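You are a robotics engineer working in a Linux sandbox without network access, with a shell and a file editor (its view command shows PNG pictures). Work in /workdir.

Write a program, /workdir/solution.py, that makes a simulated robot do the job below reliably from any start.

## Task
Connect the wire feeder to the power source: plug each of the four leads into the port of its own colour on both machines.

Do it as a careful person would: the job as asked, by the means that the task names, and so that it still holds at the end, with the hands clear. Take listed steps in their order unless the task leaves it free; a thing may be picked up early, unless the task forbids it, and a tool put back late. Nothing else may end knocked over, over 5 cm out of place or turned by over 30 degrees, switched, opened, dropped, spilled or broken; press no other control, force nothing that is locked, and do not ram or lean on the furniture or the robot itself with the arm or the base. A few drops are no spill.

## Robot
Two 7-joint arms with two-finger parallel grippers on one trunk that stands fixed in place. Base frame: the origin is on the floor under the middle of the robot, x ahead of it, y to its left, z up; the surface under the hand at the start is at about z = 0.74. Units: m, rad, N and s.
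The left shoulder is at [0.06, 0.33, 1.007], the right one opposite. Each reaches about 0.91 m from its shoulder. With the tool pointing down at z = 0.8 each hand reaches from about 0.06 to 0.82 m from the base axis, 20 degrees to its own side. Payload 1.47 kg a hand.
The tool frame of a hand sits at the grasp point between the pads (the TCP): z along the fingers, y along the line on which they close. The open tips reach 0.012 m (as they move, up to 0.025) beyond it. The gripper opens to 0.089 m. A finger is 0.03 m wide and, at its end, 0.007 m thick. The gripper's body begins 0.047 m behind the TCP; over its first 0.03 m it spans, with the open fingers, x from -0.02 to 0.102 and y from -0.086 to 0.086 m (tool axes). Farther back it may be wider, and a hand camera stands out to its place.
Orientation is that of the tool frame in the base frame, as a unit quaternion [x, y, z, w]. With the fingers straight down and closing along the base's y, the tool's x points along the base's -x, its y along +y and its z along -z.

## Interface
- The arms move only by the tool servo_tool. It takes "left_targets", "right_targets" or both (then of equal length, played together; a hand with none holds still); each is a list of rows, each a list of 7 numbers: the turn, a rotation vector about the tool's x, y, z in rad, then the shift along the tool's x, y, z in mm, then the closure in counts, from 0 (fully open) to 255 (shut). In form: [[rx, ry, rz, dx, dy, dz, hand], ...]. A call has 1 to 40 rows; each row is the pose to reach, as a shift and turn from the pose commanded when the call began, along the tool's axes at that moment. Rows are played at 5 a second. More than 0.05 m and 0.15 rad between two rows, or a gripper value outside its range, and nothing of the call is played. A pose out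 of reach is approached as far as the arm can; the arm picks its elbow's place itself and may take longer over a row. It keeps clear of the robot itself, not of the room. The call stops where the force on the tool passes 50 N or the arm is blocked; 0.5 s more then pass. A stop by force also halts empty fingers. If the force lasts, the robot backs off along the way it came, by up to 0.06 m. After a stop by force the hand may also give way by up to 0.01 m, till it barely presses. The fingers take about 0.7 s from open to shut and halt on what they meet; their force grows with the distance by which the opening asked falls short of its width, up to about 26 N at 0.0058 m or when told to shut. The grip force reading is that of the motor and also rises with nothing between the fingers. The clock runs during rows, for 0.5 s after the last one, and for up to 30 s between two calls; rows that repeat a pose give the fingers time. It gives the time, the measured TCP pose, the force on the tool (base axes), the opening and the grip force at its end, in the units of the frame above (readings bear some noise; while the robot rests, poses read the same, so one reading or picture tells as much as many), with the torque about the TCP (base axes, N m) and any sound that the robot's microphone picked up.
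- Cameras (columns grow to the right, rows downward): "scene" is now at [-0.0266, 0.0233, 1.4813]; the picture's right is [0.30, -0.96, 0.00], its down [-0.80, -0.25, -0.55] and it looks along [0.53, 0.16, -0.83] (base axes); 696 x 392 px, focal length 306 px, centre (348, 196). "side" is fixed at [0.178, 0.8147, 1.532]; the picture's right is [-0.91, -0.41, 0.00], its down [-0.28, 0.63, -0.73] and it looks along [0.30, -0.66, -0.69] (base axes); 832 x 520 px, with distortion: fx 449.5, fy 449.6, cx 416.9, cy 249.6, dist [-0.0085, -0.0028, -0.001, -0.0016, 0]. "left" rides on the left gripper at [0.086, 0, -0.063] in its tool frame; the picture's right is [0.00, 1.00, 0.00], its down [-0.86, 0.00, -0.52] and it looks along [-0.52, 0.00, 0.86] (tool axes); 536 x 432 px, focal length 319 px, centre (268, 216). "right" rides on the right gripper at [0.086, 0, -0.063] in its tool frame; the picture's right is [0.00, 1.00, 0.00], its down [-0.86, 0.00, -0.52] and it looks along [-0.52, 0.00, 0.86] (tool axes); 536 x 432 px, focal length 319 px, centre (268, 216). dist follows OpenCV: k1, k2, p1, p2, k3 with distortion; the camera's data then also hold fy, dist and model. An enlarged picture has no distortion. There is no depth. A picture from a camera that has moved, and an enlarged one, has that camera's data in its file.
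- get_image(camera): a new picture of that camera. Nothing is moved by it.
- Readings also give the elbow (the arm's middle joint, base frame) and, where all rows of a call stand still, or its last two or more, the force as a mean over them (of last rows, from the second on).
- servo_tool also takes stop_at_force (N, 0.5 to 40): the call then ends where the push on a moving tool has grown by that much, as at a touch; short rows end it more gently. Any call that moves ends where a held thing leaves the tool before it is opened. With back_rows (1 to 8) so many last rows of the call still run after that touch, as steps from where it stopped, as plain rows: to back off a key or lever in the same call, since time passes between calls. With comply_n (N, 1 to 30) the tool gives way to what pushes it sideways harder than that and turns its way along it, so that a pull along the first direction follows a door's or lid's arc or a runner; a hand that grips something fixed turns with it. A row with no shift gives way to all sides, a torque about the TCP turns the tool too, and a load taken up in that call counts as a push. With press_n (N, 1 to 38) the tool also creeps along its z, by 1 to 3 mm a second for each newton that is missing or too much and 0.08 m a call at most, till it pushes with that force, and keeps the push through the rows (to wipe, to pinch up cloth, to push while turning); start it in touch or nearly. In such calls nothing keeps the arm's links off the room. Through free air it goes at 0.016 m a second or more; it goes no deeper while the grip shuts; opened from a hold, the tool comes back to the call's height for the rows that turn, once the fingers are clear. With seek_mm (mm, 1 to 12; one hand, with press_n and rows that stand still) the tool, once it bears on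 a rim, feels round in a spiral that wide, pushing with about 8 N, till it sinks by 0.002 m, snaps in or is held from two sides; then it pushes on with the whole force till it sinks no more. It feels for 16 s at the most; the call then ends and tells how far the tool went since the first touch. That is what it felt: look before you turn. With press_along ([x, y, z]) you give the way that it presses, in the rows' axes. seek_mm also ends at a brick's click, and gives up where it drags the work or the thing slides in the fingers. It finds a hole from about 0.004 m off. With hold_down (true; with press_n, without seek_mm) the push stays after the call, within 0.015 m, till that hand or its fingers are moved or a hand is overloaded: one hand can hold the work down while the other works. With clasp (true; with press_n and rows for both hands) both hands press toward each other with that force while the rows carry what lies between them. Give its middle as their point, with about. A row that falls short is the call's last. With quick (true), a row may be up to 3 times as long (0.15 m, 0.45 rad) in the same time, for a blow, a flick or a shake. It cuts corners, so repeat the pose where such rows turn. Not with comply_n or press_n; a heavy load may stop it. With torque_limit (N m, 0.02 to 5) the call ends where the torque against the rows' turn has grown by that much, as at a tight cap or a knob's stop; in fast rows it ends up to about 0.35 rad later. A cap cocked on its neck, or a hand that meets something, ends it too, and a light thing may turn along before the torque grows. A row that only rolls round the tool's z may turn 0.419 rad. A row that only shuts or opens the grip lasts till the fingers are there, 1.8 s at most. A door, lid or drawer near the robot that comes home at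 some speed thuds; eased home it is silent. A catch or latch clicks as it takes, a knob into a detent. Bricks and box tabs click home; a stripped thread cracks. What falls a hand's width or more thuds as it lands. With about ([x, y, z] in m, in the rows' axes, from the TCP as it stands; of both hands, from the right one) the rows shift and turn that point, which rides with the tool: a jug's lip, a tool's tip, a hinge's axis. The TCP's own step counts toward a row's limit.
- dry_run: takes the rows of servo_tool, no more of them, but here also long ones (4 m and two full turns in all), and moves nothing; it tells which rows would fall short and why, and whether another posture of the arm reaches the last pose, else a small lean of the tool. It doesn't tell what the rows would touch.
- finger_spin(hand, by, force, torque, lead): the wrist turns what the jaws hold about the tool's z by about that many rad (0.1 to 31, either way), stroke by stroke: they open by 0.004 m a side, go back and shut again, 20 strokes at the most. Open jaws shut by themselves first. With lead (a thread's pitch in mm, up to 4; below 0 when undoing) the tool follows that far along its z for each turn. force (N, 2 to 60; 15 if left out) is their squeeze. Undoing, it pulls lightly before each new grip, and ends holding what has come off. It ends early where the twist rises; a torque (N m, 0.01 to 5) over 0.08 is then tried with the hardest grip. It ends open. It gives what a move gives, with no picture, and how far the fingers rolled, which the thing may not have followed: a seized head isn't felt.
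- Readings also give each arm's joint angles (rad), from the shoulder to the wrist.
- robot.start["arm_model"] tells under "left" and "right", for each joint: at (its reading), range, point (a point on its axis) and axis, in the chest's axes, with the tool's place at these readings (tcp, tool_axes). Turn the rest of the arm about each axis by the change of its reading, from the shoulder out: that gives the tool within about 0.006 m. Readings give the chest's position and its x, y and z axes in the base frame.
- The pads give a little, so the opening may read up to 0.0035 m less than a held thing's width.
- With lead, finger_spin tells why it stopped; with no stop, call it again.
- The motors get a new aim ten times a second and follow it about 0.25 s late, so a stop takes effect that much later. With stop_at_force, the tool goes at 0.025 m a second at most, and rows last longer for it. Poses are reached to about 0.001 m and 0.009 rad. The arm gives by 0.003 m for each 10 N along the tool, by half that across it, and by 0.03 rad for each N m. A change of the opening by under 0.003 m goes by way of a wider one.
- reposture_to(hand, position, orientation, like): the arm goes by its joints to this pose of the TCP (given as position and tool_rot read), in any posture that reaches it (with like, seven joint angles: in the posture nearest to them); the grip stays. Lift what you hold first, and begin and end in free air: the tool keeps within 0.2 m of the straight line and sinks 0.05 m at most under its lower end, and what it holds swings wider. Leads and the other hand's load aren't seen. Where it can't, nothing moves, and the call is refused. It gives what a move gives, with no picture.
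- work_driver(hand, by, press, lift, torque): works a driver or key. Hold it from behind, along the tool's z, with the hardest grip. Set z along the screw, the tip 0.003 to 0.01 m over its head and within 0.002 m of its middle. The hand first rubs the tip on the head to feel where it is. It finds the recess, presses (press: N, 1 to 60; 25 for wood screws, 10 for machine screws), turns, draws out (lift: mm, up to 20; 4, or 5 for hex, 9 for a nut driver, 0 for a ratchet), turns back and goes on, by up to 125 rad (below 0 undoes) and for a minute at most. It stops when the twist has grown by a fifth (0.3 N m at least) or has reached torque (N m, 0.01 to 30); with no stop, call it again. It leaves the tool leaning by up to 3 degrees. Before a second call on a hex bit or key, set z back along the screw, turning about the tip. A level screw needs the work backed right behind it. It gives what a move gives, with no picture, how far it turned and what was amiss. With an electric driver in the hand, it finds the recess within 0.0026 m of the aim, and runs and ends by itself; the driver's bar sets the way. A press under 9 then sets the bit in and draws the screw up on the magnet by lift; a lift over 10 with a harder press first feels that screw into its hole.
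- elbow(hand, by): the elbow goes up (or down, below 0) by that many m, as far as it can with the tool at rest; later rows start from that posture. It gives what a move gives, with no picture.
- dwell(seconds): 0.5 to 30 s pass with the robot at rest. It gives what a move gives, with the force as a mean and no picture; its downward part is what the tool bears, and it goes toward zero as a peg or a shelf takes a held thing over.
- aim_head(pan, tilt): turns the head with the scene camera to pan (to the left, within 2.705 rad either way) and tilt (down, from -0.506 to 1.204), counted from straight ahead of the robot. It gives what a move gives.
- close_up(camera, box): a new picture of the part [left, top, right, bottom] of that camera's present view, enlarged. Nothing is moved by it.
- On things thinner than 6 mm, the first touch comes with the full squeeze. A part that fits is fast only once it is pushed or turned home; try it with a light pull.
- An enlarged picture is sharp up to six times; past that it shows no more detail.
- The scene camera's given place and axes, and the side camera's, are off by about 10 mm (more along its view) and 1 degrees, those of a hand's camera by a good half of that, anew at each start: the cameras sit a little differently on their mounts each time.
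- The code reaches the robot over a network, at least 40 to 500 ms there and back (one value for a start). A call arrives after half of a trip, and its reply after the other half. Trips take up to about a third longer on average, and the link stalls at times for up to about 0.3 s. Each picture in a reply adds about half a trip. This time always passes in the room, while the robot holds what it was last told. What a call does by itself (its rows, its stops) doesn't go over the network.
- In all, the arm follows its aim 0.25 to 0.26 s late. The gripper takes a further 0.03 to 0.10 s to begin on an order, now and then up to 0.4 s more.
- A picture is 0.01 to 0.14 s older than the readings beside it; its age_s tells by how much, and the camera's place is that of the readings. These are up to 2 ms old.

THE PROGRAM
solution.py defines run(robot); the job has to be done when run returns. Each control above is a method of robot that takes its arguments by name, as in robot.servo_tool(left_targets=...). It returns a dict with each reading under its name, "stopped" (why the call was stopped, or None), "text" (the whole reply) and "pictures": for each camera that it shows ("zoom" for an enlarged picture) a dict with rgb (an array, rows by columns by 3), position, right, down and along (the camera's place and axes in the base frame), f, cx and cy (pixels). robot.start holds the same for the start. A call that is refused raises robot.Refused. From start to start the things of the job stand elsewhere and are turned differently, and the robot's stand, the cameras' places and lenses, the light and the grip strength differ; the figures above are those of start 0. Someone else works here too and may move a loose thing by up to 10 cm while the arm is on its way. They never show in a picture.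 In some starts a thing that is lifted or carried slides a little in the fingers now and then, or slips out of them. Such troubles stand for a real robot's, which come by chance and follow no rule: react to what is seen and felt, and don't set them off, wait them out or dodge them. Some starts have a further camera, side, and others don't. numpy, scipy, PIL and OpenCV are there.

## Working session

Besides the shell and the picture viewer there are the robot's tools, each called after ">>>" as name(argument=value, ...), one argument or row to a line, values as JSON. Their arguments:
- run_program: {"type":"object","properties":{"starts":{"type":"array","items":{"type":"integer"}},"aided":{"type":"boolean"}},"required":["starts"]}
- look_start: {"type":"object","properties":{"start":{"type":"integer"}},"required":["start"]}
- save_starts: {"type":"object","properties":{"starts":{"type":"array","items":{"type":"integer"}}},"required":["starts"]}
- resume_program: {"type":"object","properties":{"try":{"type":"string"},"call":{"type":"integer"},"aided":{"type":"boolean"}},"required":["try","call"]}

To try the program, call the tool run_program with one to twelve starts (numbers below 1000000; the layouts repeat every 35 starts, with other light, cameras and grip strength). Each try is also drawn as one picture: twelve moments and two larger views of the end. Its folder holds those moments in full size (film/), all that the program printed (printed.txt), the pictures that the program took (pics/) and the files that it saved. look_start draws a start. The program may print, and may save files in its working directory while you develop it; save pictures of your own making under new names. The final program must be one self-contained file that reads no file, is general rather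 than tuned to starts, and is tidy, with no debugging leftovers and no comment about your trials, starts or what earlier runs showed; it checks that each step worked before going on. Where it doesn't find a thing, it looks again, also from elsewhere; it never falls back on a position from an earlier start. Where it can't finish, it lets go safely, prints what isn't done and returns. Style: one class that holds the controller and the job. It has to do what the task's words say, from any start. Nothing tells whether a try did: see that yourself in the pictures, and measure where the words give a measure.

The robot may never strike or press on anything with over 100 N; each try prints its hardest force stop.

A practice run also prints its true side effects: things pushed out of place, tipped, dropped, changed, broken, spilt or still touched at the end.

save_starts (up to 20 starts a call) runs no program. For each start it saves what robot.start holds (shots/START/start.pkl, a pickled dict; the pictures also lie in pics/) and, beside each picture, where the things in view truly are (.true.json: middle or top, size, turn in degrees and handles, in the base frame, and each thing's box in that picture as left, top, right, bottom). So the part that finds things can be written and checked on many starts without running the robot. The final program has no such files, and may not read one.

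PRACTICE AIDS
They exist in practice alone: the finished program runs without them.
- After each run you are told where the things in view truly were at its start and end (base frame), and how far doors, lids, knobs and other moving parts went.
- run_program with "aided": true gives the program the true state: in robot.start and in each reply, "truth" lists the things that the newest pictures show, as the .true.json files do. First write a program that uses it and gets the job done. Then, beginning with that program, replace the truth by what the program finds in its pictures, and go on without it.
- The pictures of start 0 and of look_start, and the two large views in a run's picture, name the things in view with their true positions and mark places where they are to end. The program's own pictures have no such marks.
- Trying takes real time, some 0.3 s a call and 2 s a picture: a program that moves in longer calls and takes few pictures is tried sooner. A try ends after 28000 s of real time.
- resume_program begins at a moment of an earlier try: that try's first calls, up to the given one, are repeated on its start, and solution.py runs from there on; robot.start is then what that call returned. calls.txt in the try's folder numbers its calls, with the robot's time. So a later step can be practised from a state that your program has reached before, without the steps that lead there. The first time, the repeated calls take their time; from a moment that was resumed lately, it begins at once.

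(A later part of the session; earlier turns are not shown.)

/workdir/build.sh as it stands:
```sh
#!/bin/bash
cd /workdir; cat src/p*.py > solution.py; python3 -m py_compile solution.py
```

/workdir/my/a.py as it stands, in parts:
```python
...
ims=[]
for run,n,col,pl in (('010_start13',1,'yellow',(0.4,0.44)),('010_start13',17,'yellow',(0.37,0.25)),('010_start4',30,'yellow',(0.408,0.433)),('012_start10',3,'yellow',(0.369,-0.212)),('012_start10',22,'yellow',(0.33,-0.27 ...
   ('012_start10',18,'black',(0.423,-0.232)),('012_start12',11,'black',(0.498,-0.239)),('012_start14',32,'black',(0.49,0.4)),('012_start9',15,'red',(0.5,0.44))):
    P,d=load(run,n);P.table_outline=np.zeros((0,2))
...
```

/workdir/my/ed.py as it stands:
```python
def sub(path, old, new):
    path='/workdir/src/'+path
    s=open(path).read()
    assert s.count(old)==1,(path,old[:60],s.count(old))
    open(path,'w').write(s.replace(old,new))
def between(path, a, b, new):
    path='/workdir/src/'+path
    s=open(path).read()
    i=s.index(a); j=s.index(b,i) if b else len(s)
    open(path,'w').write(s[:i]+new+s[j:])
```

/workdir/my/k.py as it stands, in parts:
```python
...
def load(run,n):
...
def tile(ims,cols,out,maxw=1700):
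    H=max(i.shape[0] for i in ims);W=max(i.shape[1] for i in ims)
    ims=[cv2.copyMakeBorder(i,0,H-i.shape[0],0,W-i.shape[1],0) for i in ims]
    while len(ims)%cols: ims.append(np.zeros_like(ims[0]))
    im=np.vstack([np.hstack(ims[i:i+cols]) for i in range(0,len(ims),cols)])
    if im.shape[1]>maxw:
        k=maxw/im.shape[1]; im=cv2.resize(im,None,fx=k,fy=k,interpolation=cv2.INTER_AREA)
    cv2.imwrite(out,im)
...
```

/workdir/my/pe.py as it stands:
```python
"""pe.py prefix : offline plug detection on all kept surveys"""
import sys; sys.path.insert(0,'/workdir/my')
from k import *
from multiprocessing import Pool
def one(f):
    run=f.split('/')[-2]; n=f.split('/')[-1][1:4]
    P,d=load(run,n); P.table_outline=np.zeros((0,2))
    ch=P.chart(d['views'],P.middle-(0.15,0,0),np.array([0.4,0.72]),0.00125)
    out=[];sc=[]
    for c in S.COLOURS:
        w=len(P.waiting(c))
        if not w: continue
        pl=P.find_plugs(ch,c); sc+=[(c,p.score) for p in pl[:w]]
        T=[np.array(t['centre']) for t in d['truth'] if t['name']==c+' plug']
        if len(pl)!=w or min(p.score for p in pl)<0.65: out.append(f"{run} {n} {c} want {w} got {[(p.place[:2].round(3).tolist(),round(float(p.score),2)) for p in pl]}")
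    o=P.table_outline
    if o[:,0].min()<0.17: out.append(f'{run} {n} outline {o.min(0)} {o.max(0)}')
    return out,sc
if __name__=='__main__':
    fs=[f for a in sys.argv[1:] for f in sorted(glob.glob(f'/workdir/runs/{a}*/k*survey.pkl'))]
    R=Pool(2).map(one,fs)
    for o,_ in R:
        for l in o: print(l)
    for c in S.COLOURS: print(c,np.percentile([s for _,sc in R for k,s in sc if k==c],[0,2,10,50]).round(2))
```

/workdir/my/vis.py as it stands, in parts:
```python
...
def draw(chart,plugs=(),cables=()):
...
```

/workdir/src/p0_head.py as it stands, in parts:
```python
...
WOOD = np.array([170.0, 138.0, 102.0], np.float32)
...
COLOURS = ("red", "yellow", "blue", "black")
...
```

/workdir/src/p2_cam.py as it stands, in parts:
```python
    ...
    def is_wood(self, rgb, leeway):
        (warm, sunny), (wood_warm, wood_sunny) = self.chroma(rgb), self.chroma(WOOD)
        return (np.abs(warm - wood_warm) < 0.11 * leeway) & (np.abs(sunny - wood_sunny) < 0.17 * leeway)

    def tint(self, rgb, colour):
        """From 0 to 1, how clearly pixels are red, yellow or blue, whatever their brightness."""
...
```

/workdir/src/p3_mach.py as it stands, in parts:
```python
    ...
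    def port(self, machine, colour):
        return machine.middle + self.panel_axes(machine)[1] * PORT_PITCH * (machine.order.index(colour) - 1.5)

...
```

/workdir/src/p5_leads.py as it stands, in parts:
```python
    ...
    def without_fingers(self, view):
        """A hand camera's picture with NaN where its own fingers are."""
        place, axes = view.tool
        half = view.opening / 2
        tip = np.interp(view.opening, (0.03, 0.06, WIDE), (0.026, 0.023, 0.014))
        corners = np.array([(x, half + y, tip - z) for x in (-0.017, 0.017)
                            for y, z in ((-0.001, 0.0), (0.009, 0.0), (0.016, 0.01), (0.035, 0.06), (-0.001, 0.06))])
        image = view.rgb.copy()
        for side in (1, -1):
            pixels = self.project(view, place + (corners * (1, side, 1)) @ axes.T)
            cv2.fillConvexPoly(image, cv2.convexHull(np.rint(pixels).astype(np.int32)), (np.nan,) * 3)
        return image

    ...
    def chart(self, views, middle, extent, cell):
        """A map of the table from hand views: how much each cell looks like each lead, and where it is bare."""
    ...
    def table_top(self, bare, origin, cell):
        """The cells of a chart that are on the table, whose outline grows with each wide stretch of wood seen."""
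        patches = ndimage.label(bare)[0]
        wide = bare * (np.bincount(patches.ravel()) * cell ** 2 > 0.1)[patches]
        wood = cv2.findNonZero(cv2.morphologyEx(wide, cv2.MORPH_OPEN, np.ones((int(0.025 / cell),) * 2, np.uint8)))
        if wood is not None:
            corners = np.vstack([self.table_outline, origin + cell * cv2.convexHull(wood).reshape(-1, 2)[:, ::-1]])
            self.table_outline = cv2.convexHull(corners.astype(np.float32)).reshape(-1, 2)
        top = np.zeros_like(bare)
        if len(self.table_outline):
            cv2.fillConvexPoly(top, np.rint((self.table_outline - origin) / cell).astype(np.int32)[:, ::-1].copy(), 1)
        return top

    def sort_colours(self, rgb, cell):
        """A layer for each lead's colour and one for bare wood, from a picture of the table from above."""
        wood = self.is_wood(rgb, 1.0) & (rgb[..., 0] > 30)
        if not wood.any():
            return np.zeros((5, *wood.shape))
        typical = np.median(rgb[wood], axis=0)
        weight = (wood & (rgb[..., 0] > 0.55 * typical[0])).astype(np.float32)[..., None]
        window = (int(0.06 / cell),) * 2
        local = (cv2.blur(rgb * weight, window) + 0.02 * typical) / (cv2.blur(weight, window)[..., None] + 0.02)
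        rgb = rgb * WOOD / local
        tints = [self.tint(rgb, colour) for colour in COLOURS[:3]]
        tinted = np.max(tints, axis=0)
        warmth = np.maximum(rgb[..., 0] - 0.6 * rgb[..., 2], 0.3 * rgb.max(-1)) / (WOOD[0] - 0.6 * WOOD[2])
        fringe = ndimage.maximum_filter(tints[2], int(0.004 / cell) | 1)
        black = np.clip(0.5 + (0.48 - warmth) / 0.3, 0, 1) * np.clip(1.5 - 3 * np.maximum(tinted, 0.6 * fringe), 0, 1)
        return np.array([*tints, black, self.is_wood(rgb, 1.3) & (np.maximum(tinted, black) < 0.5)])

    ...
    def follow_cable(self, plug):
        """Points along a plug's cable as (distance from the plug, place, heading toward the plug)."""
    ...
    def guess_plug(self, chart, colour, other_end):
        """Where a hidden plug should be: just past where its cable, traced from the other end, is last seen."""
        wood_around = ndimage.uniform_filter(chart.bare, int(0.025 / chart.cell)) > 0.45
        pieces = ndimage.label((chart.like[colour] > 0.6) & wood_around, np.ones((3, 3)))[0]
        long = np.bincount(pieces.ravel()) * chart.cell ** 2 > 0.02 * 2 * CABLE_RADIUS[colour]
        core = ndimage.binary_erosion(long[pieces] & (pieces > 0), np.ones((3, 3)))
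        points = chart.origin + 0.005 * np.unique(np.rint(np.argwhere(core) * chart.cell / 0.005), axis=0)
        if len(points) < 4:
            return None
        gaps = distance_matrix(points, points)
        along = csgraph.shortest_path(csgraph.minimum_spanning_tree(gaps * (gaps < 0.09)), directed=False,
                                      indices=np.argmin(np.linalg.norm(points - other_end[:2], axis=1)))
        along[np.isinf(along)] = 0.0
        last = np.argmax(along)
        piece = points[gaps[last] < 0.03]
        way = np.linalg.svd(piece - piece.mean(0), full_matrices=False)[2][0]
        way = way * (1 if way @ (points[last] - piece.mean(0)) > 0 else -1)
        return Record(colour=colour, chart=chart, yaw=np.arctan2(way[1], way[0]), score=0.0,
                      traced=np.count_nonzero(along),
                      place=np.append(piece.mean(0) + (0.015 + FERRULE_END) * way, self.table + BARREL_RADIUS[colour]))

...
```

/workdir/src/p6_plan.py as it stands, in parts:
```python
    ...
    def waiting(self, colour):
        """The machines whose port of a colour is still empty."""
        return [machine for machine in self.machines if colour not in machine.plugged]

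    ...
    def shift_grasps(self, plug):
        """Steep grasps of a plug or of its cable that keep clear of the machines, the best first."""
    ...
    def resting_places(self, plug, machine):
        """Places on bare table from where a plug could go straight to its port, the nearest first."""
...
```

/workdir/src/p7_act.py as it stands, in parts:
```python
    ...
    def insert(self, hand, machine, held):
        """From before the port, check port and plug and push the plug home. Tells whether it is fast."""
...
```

View /workdir/my/out.png

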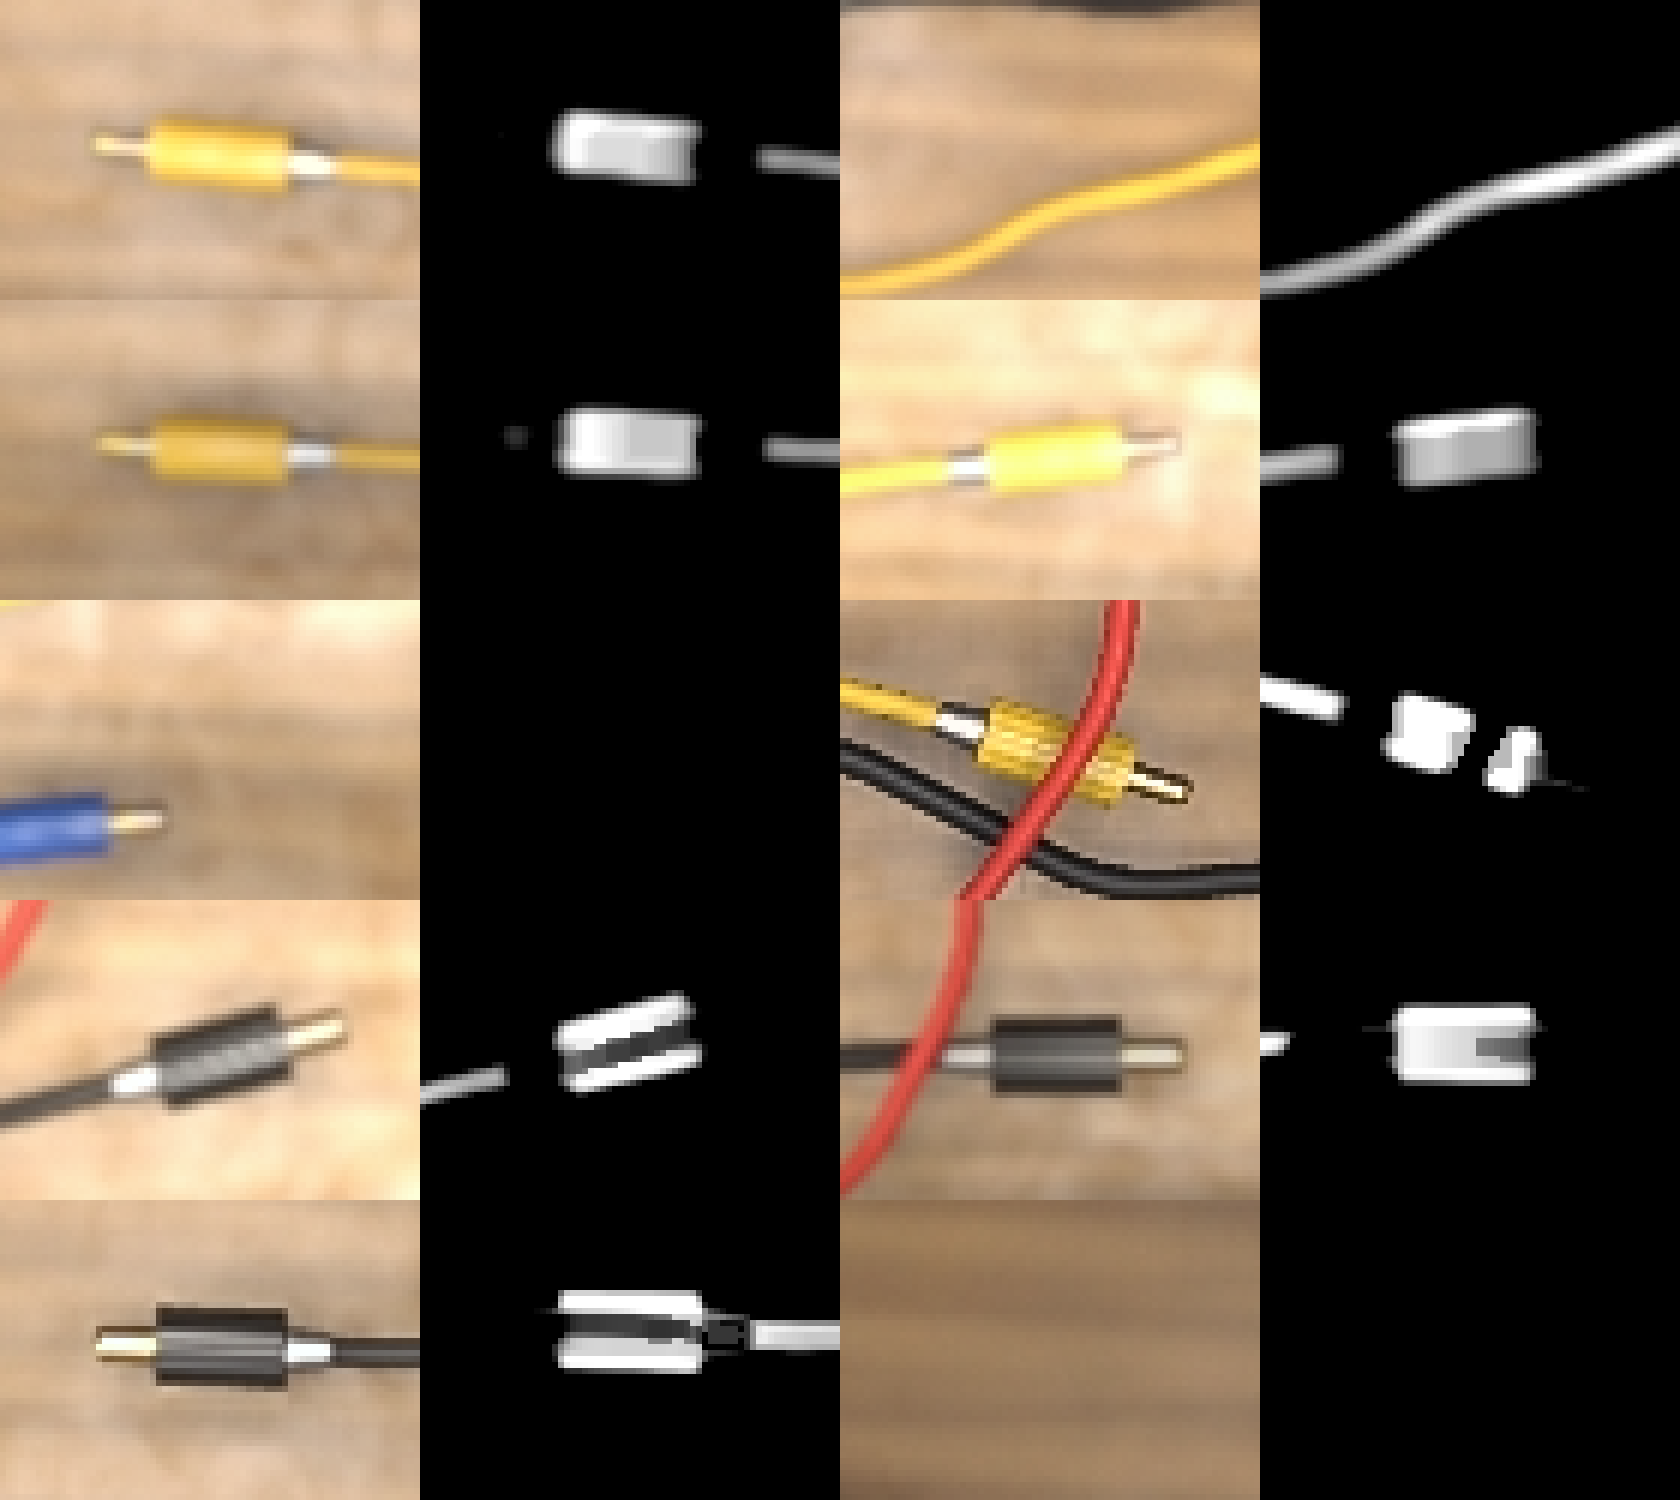

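```bash
cd /workdir && python3 - <<'E'
import sys; sys.path.insert(0,'my')
from ed import *
sub('p5_leads.py','''        rgb = rgb * WOOD / local
        tints = [self.tint(rgb, colour) for colour in COLOURS[:3]]
''','''        grey = rgb[..., 2] > 0.87 * rgb[..., 0]
        yellow_in_glare = (rgb[..., 1] - rgb[..., 2]) / np.maximum(local[..., 1] - local[..., 2], 10)
        rgb = rgb * WOOD / local
        tints = [self.tint(rgb, colour) for colour in COLOURS[:3]]
        tints[1] = np.maximum(tints[1], np.clip(yellow_in_glare - 1.45, 0, 3 * tints[1]).clip(max=1))
''')
sub('p5_leads.py','self.is_wood(rgb, 1.3) & (np','self.is_wood(rgb, 1.3) & ~grey & (np')
E
./build.sh; sed -i 's/(0.33,-0.27)/(0.38,-0.284)/; s/(0.5,0.44)/(0.466,0.496)/' my/a.py; python3 my/a.py; python3 my/pe.py 010_start1 010_start[34] 012_start1[0128] 012_start9 | grep -v 'start13 0[1-4]. yellow want 1 got \[\]'
```

```text
010_start13 1 [0.399 0.44  0.747] 0.91 [0.92 0.89 0.   1.   0.   0.01 0.  ]
010_start13 17 [0.365 0.224 0.747] 0.24 [0.43 0.05 0.02 1.   1.   1.   1.  ]
010_start4 30 [0.407 0.432 0.747] 0.88 [0.89 0.87 0.   0.99 0.   0.31 0.  ]
012_start10 3 [ 0.369 -0.212  0.747] 0.85 [0.86 0.84 0.   0.98 0.   0.   0.01]
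012_start10 22 [ 0.379 -0.282  0.747] 0.75 [0.67 0.83 0.   1.   0.   0.   0.04]
012_start11 8 [ 0.435 -0.152  0.747] 0.62 [0.73 0.52 0.   1.   0.   0.12 0.07]
012_start10 18 [ 0.423 -0.232  0.749] 0.66 [0.74 0.62 0.   0.71 0.   0.   0.  ]
012_start12 11 [ 0.498 -0.238  0.749] 0.59 [0.74 0.65 0.   0.43 0.   0.   0.  ]
012_start14 32 [0.492 0.398 0.749] 0.75 [0.8  0.71 0.   0.85 0.   0.   0.  ]
012_start9 15 [0.46  0.493 0.747] -0.18 [0.12 0.   0.   0.   0.   0.   0.  ]
010_start1 013 black want 2 got [([0.506, 0.446], 0.84)]
010_start13 036 yellow want 1 got [([0.347, 0.236], 0.57)]
012_start10 032 black want 1 got [([0.422, -0.232], 0.65)]
012_start10 040 black want 1 got [([0.422, -0.231], 0.63)]
012_start11 008 yellow want 2 got [([0.436, 0.444], 0.92), ([0.435, -0.152], 0.62)]
012_start11 009 yellow want 2 got [([0.436, 0.442], 0.93), ([0.435, -0.151], 0.63)]
012_start12 003 black want 2 got [([0.502, 0.36], 0.83), ([0.498, -0.239], 0.64)]
012_start12 011 black want 2 got [([0.501, 0.361], 0.82), ([0.498, -0.238], 0.59)]
012_start9 012 red want 2 got [([0.416, -0.089], 0.8)]
012_start9 015 red want 2 got [([0.415, -0.088], 0.88)]
red [0.74 0.8  0.87 0.92]
yellow [0.57 0.76 0.87 0.91]
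blue [0.67 0.68 0.75 0.86]
black [0.59 0.65 0.73 0.86]
```

View /workdir/my/out.png

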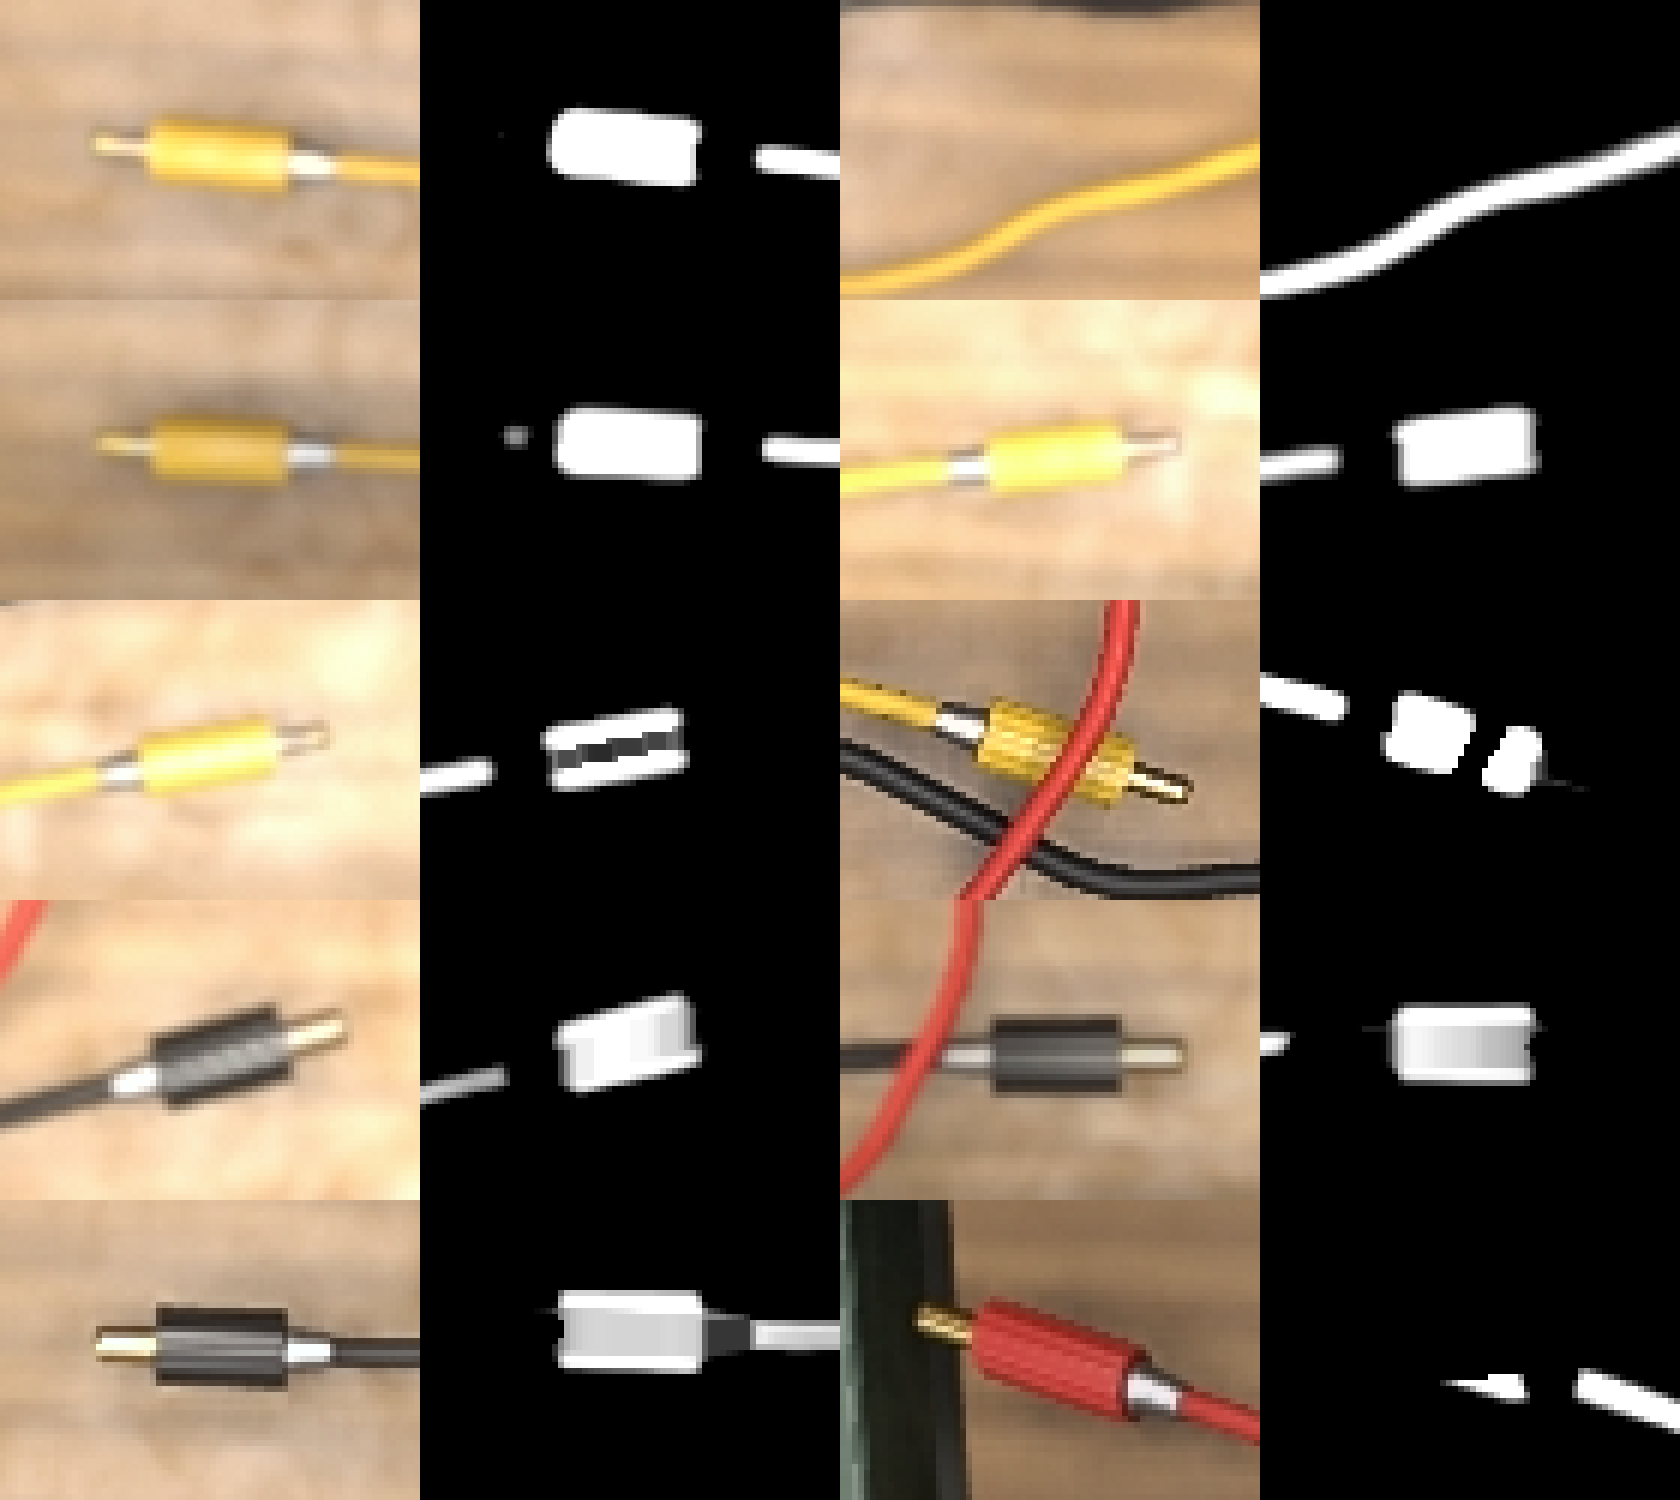

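```bash
cd /workdir && python3 - <<'E'
import sys; sys.path.insert(0,'my')
from ed import *
sub('p5_leads.py','''        grey = rgb[..., 2] > 0.87 * rgb[..., 0]
        yellow_in_glare = (rgb[..., 1] - rgb[..., 2]) / np.maximum(local[..., 1] - local[..., 2], 10)
''','''        yellowness = (rgb[..., 1] - rgb[..., 2]) / np.maximum(local[..., 1] - local[..., 2], 10)
        highlight = (rgb[..., 2] > 0.87 * rgb[..., 0]) | (yellowness > 1.7)
''')
sub('p5_leads.py','yellow_in_glare - 1.45','yellowness - 1.45')
sub('p5_leads.py','~grey','~highlight')
sub('p5_leads.py','patches = ndimage.label(bare)[0]','patches = ndimage.label(ndimage.maximum_filter(bare, int(0.02 / cell)))[0]')
E
./build.sh; python3 my/pe.py 010_start1 010_start[34] 012_start1[01248] 012_start9 | grep -v -e 'start13 0[1-4]. yellow want 1 got \[\]' -e 'start14 ... black want 1 got \[\]'
cat > my/b.py <<'E'
import sys; sys.path.insert(0,'/workdir/my')
from k import *; import vis, itertools
ims=[]
for run,n,col in (('012_start14',36,'black'),('012_start14',39,'black'),('012_start14',41,'black'),('012_start14',44,'black'),('010_start13',17,'yellow'),('010_start13',38,'yellow'),('010_start2',51,'yellow'),('010_start2',68,'yellow')):
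    P,d=load(run,n);P.table_outline=np.zeros((0,2))
    ch=P.chart(d['views'],P.middle-(0.15,0,0),np.array([0.4,0.72]),0.00125)
    known=[P.port(m,col) for m in P.machines if col in m.plugged][0]
    g=P.guess_plug(ch,col,known); rests=list(itertools.islice(P.resting_places(g,P.waiting(col)[0]),4)); gr=list(itertools.islice(P.shift_grasps(g),3))
    print(run,n,g.place.round(3),round(np.degrees(g.yaw)),g.traced,len(rests),[(x.spot[:2].round(2).tolist(),int(x.clutter)) for x in gr])
    for i,r in enumerate(rests): r.score=i+1
    ims.append(vis.draw(ch,[g,*rests],[P.follow_cable(g)])[150:620,150:950])
tile(ims,2,'my/out.png')
E
python3 my/b.py
```

```text
010_start1 013 black want 2 got [([0.506, 0.446], 0.84)]
010_start13 036 yellow want 1 got [([0.347, 0.236], 0.57)]
012_start10 032 black want 1 got [([0.422, -0.232], 0.65)]
012_start10 040 black want 1 got [([0.422, -0.231], 0.63)]
012_start11 008 yellow want 2 got [([0.436, 0.444], 0.92), ([0.435, -0.152], 0.62)]
012_start11 009 yellow want 2 got [([0.436, 0.442], 0.93), ([0.435, -0.151], 0.63)]
012_start12 003 black want 2 got [([0.502, 0.36], 0.83), ([0.498, -0.239], 0.64)]
012_start12 011 black want 2 got [([0.501, 0.361], 0.82), ([0.498, -0.238], 0.59)]
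012_start14 002 red want 2 got [([0.468, 0.32], 0.93), ([0.592, -0.264], 0.56)]
red [0.56 0.78 0.88 0.92]
yellow [0.57 0.81 0.88 0.91]
blue [0.67 0.71 0.79 0.87]
black [0.59 0.65 0.72 0.85]
012_start14 36 [0.474 0.534 0.749] 57 132 4 [([0.45, 0.5], 0), ([0.44, 0.49], 0), ([0.44, 0.49], 0)]
012_start14 39 [0.475 0.539 0.749] 58 127 4 [([0.44, 0.49], 0), ([0.45, 0.5], 0), ([0.44, 0.49], 0)]
012_start14 41 [0.31  0.154 0.749] -173 56 4 [([0.36, 0.16], 0), ([0.36, 0.16], 0), ([0.46, 0.25], 3)]
012_start14 44 [0.193 0.232 0.749] 135 100 4 [([0.22, 0.2], 0), ([0.23, 0.19], 0), ([0.25, 0.18], 7)]
010_start13 17 [0.409 0.524 0.747] 69 153 4 [([0.39, 0.48], 0), ([0.39, 0.48], 0), ([0.39, 0.47], 0)]
010_start13 38 [0.434 0.537 0.747] 75 141 4 [([0.42, 0.49], 0), ([0.42, 0.49], 0), ([0.42, 0.48], 0)]
010_start2 51 [ 0.461 -0.024  0.748] -38 126 4 [([0.42, 0.01], 0), ([0.42, 0.0], 3), ([0.41, 0.03], 0)]
010_start2 68 [0.5   0.097 0.748] 164 49 4 [([0.55, 0.08], 0), ([0.57, 0.07], 0), ([0.6, 0.06], 0)]
```

View /workdir/my/out.png

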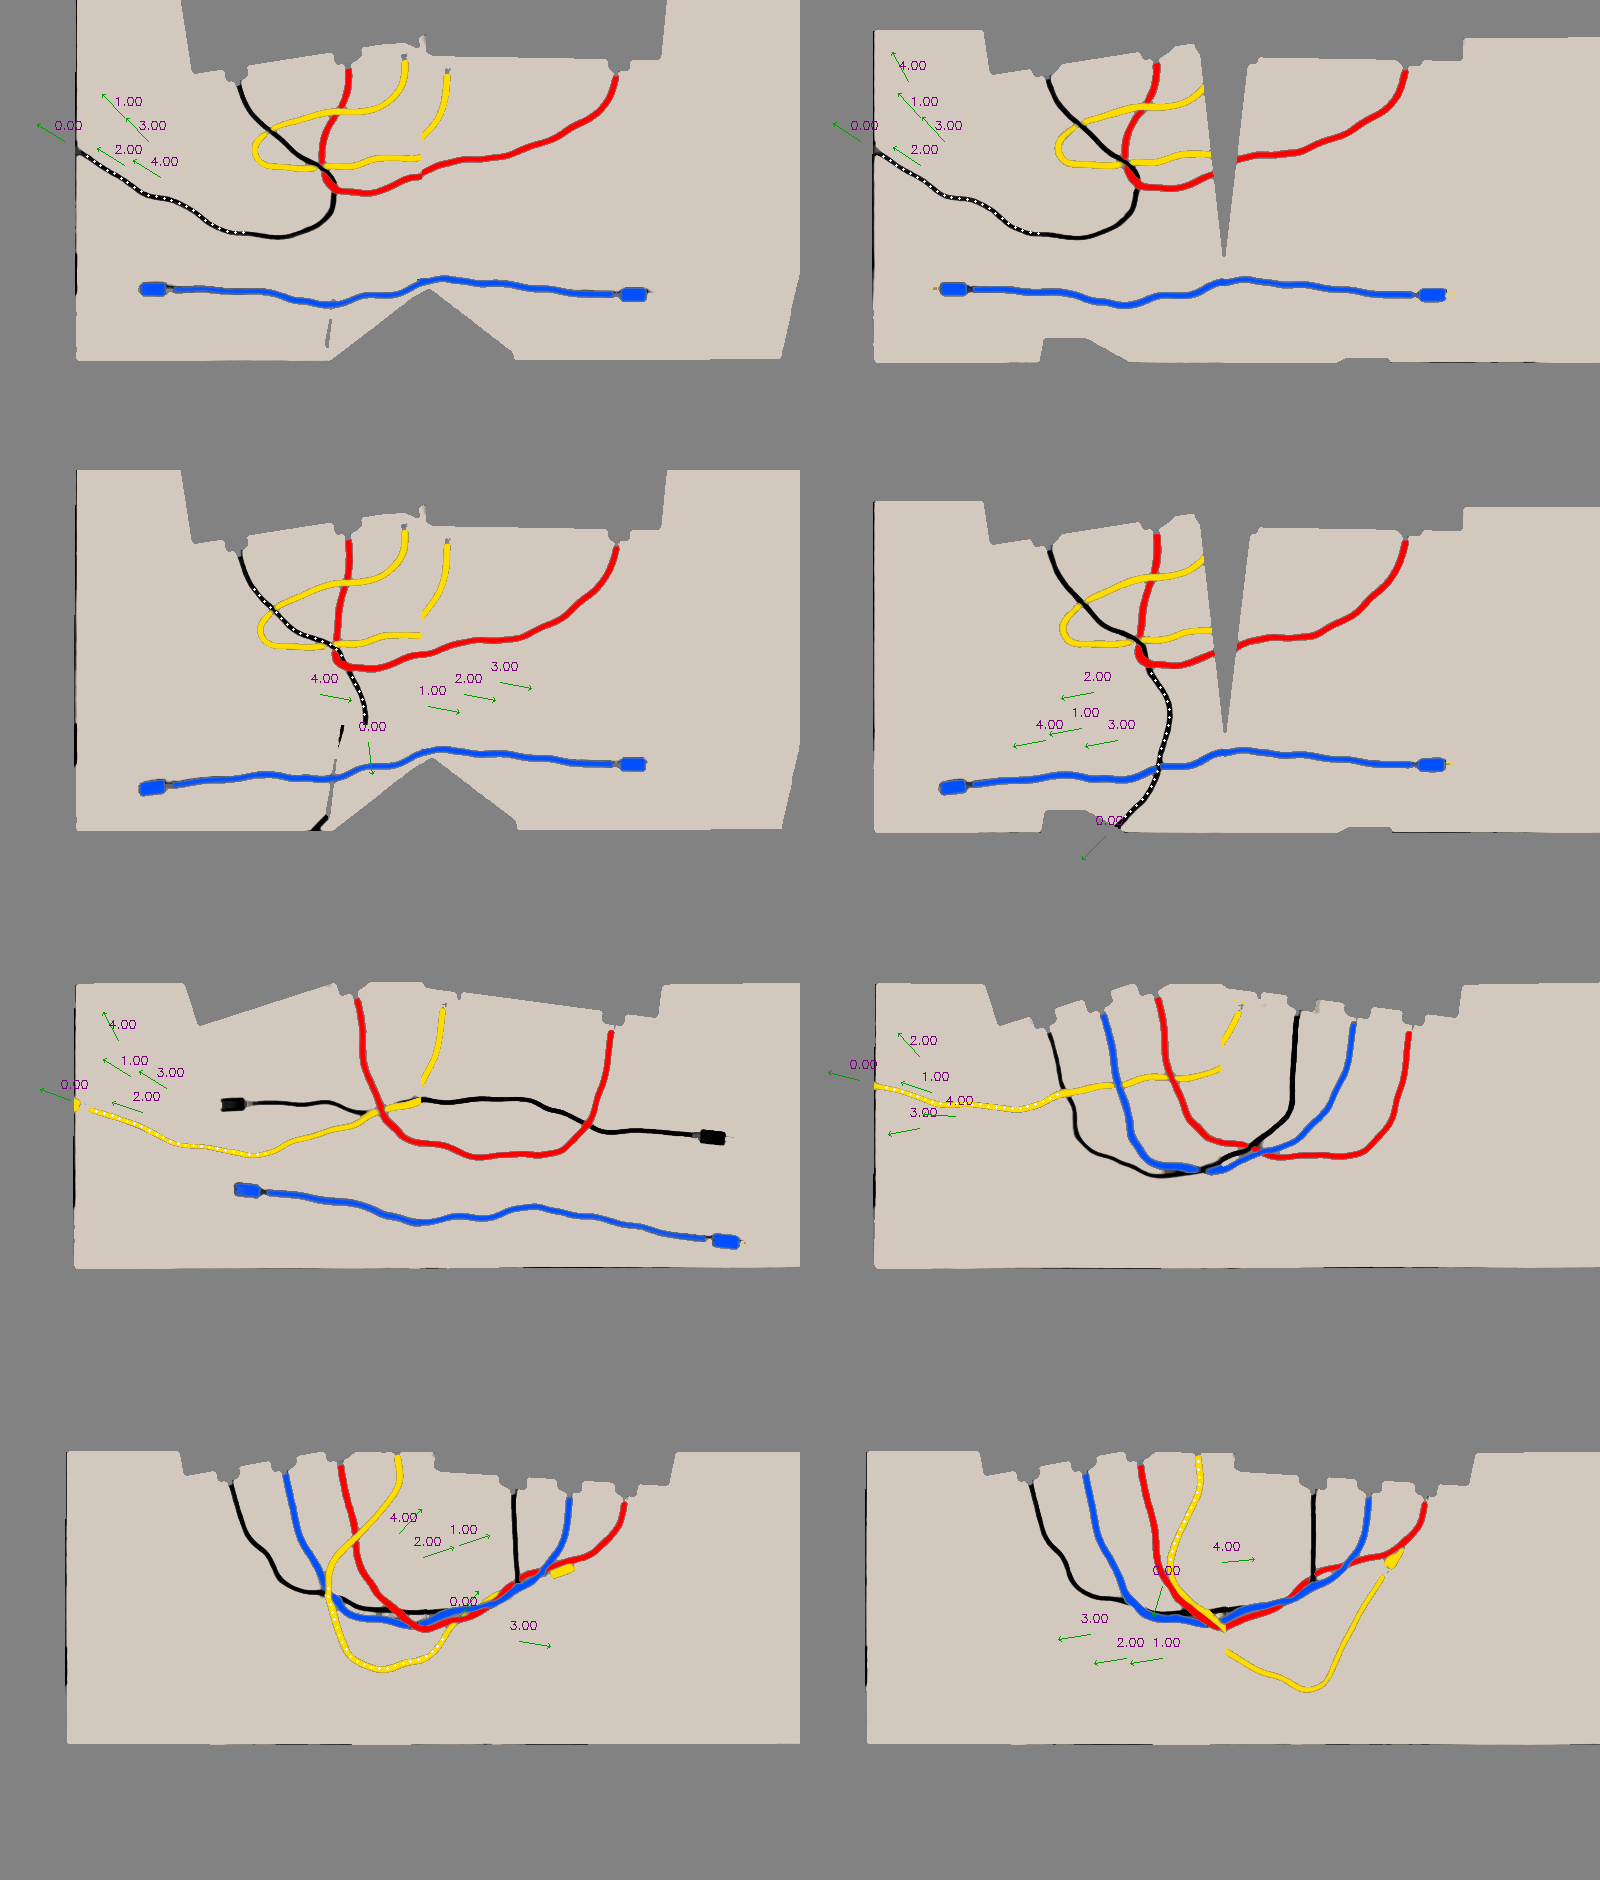

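```bash
cd /workdir && python3 - <<'E'
import sys; sys.path.insert(0,'my')
from ed import *
sub('p5_leads.py','''        wood_around = ndimage.uniform_filter(chart.bare, int(0.025 / chart.cell)) > 0.45
        pieces = ndimage.label((chart.like[colour] > 0.6) & wood_around, np.ones((3, 3)))[0]
''','''        lit = np.max([chart.bare, *(chart.like[each] for each in COLOURS[:3])], axis=0)
        unshaded = ndimage.uniform_filter(lit, int(0.025 / chart.cell)) > 0.45
        pieces = ndimage.label((chart.like[colour] > 0.6) & unshaded, np.ones((3, 3)))[0]
''')
sub('p5_leads.py','(gaps < 0.09)','(gaps < 0.14)')
sub('p5_leads.py','((-0.001, 0.0), (0.009, 0.0), (0.016, 0.01), (0.035, 0.06), (-0.001, 0.06))','((-0.0015, 0.0), (0.009, 0.0), (0.016, 0.01), (0.035, 0.06), (-0.0015, 0.06))')
E
./build.sh; python3 my/b.py
```

```text
012_start14 36 [0.474 0.534 0.749] 57 143 4 [([0.45, 0.5], 0), ([0.44, 0.49], 0), ([0.44, 0.49], 0)]
012_start14 39 [0.475 0.539 0.749] 58 142 4 [([0.44, 0.49], 0), ([0.45, 0.5], 0), ([0.44, 0.49], 0)]
012_start14 41 [0.31  0.154 0.749] -173 70 4 [([0.36, 0.16], 0), ([0.36, 0.16], 0), ([0.46, 0.25], 3)]
012_start14 44 [0.193 0.232 0.749] 135 117 4 [([0.22, 0.2], 0), ([0.23, 0.19], 0), ([0.25, 0.18], 7)]
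010_start13 17 [0.409 0.524 0.747] 69 161 4 [([0.39, 0.48], 0), ([0.39, 0.48], 0), ([0.39, 0.47], 0)]
010_start13 38 [0.433 0.547 0.747] 80 147 4 [([0.42, 0.49], 0), ([0.42, 0.49], 0), ([0.42, 0.5], 3)]
010_start2 51 [ 0.533 -0.192  0.748] -70 174 4 [([0.51, -0.14], 233), ([0.52, -0.15], 235), ([0.52, -0.15], 236)]
010_start2 68 [ 0.564 -0.216  0.748] -39 182 4 [([0.5, -0.17], 0), ([0.48, -0.16], 0), ([0.46, -0.15], 0)]
```

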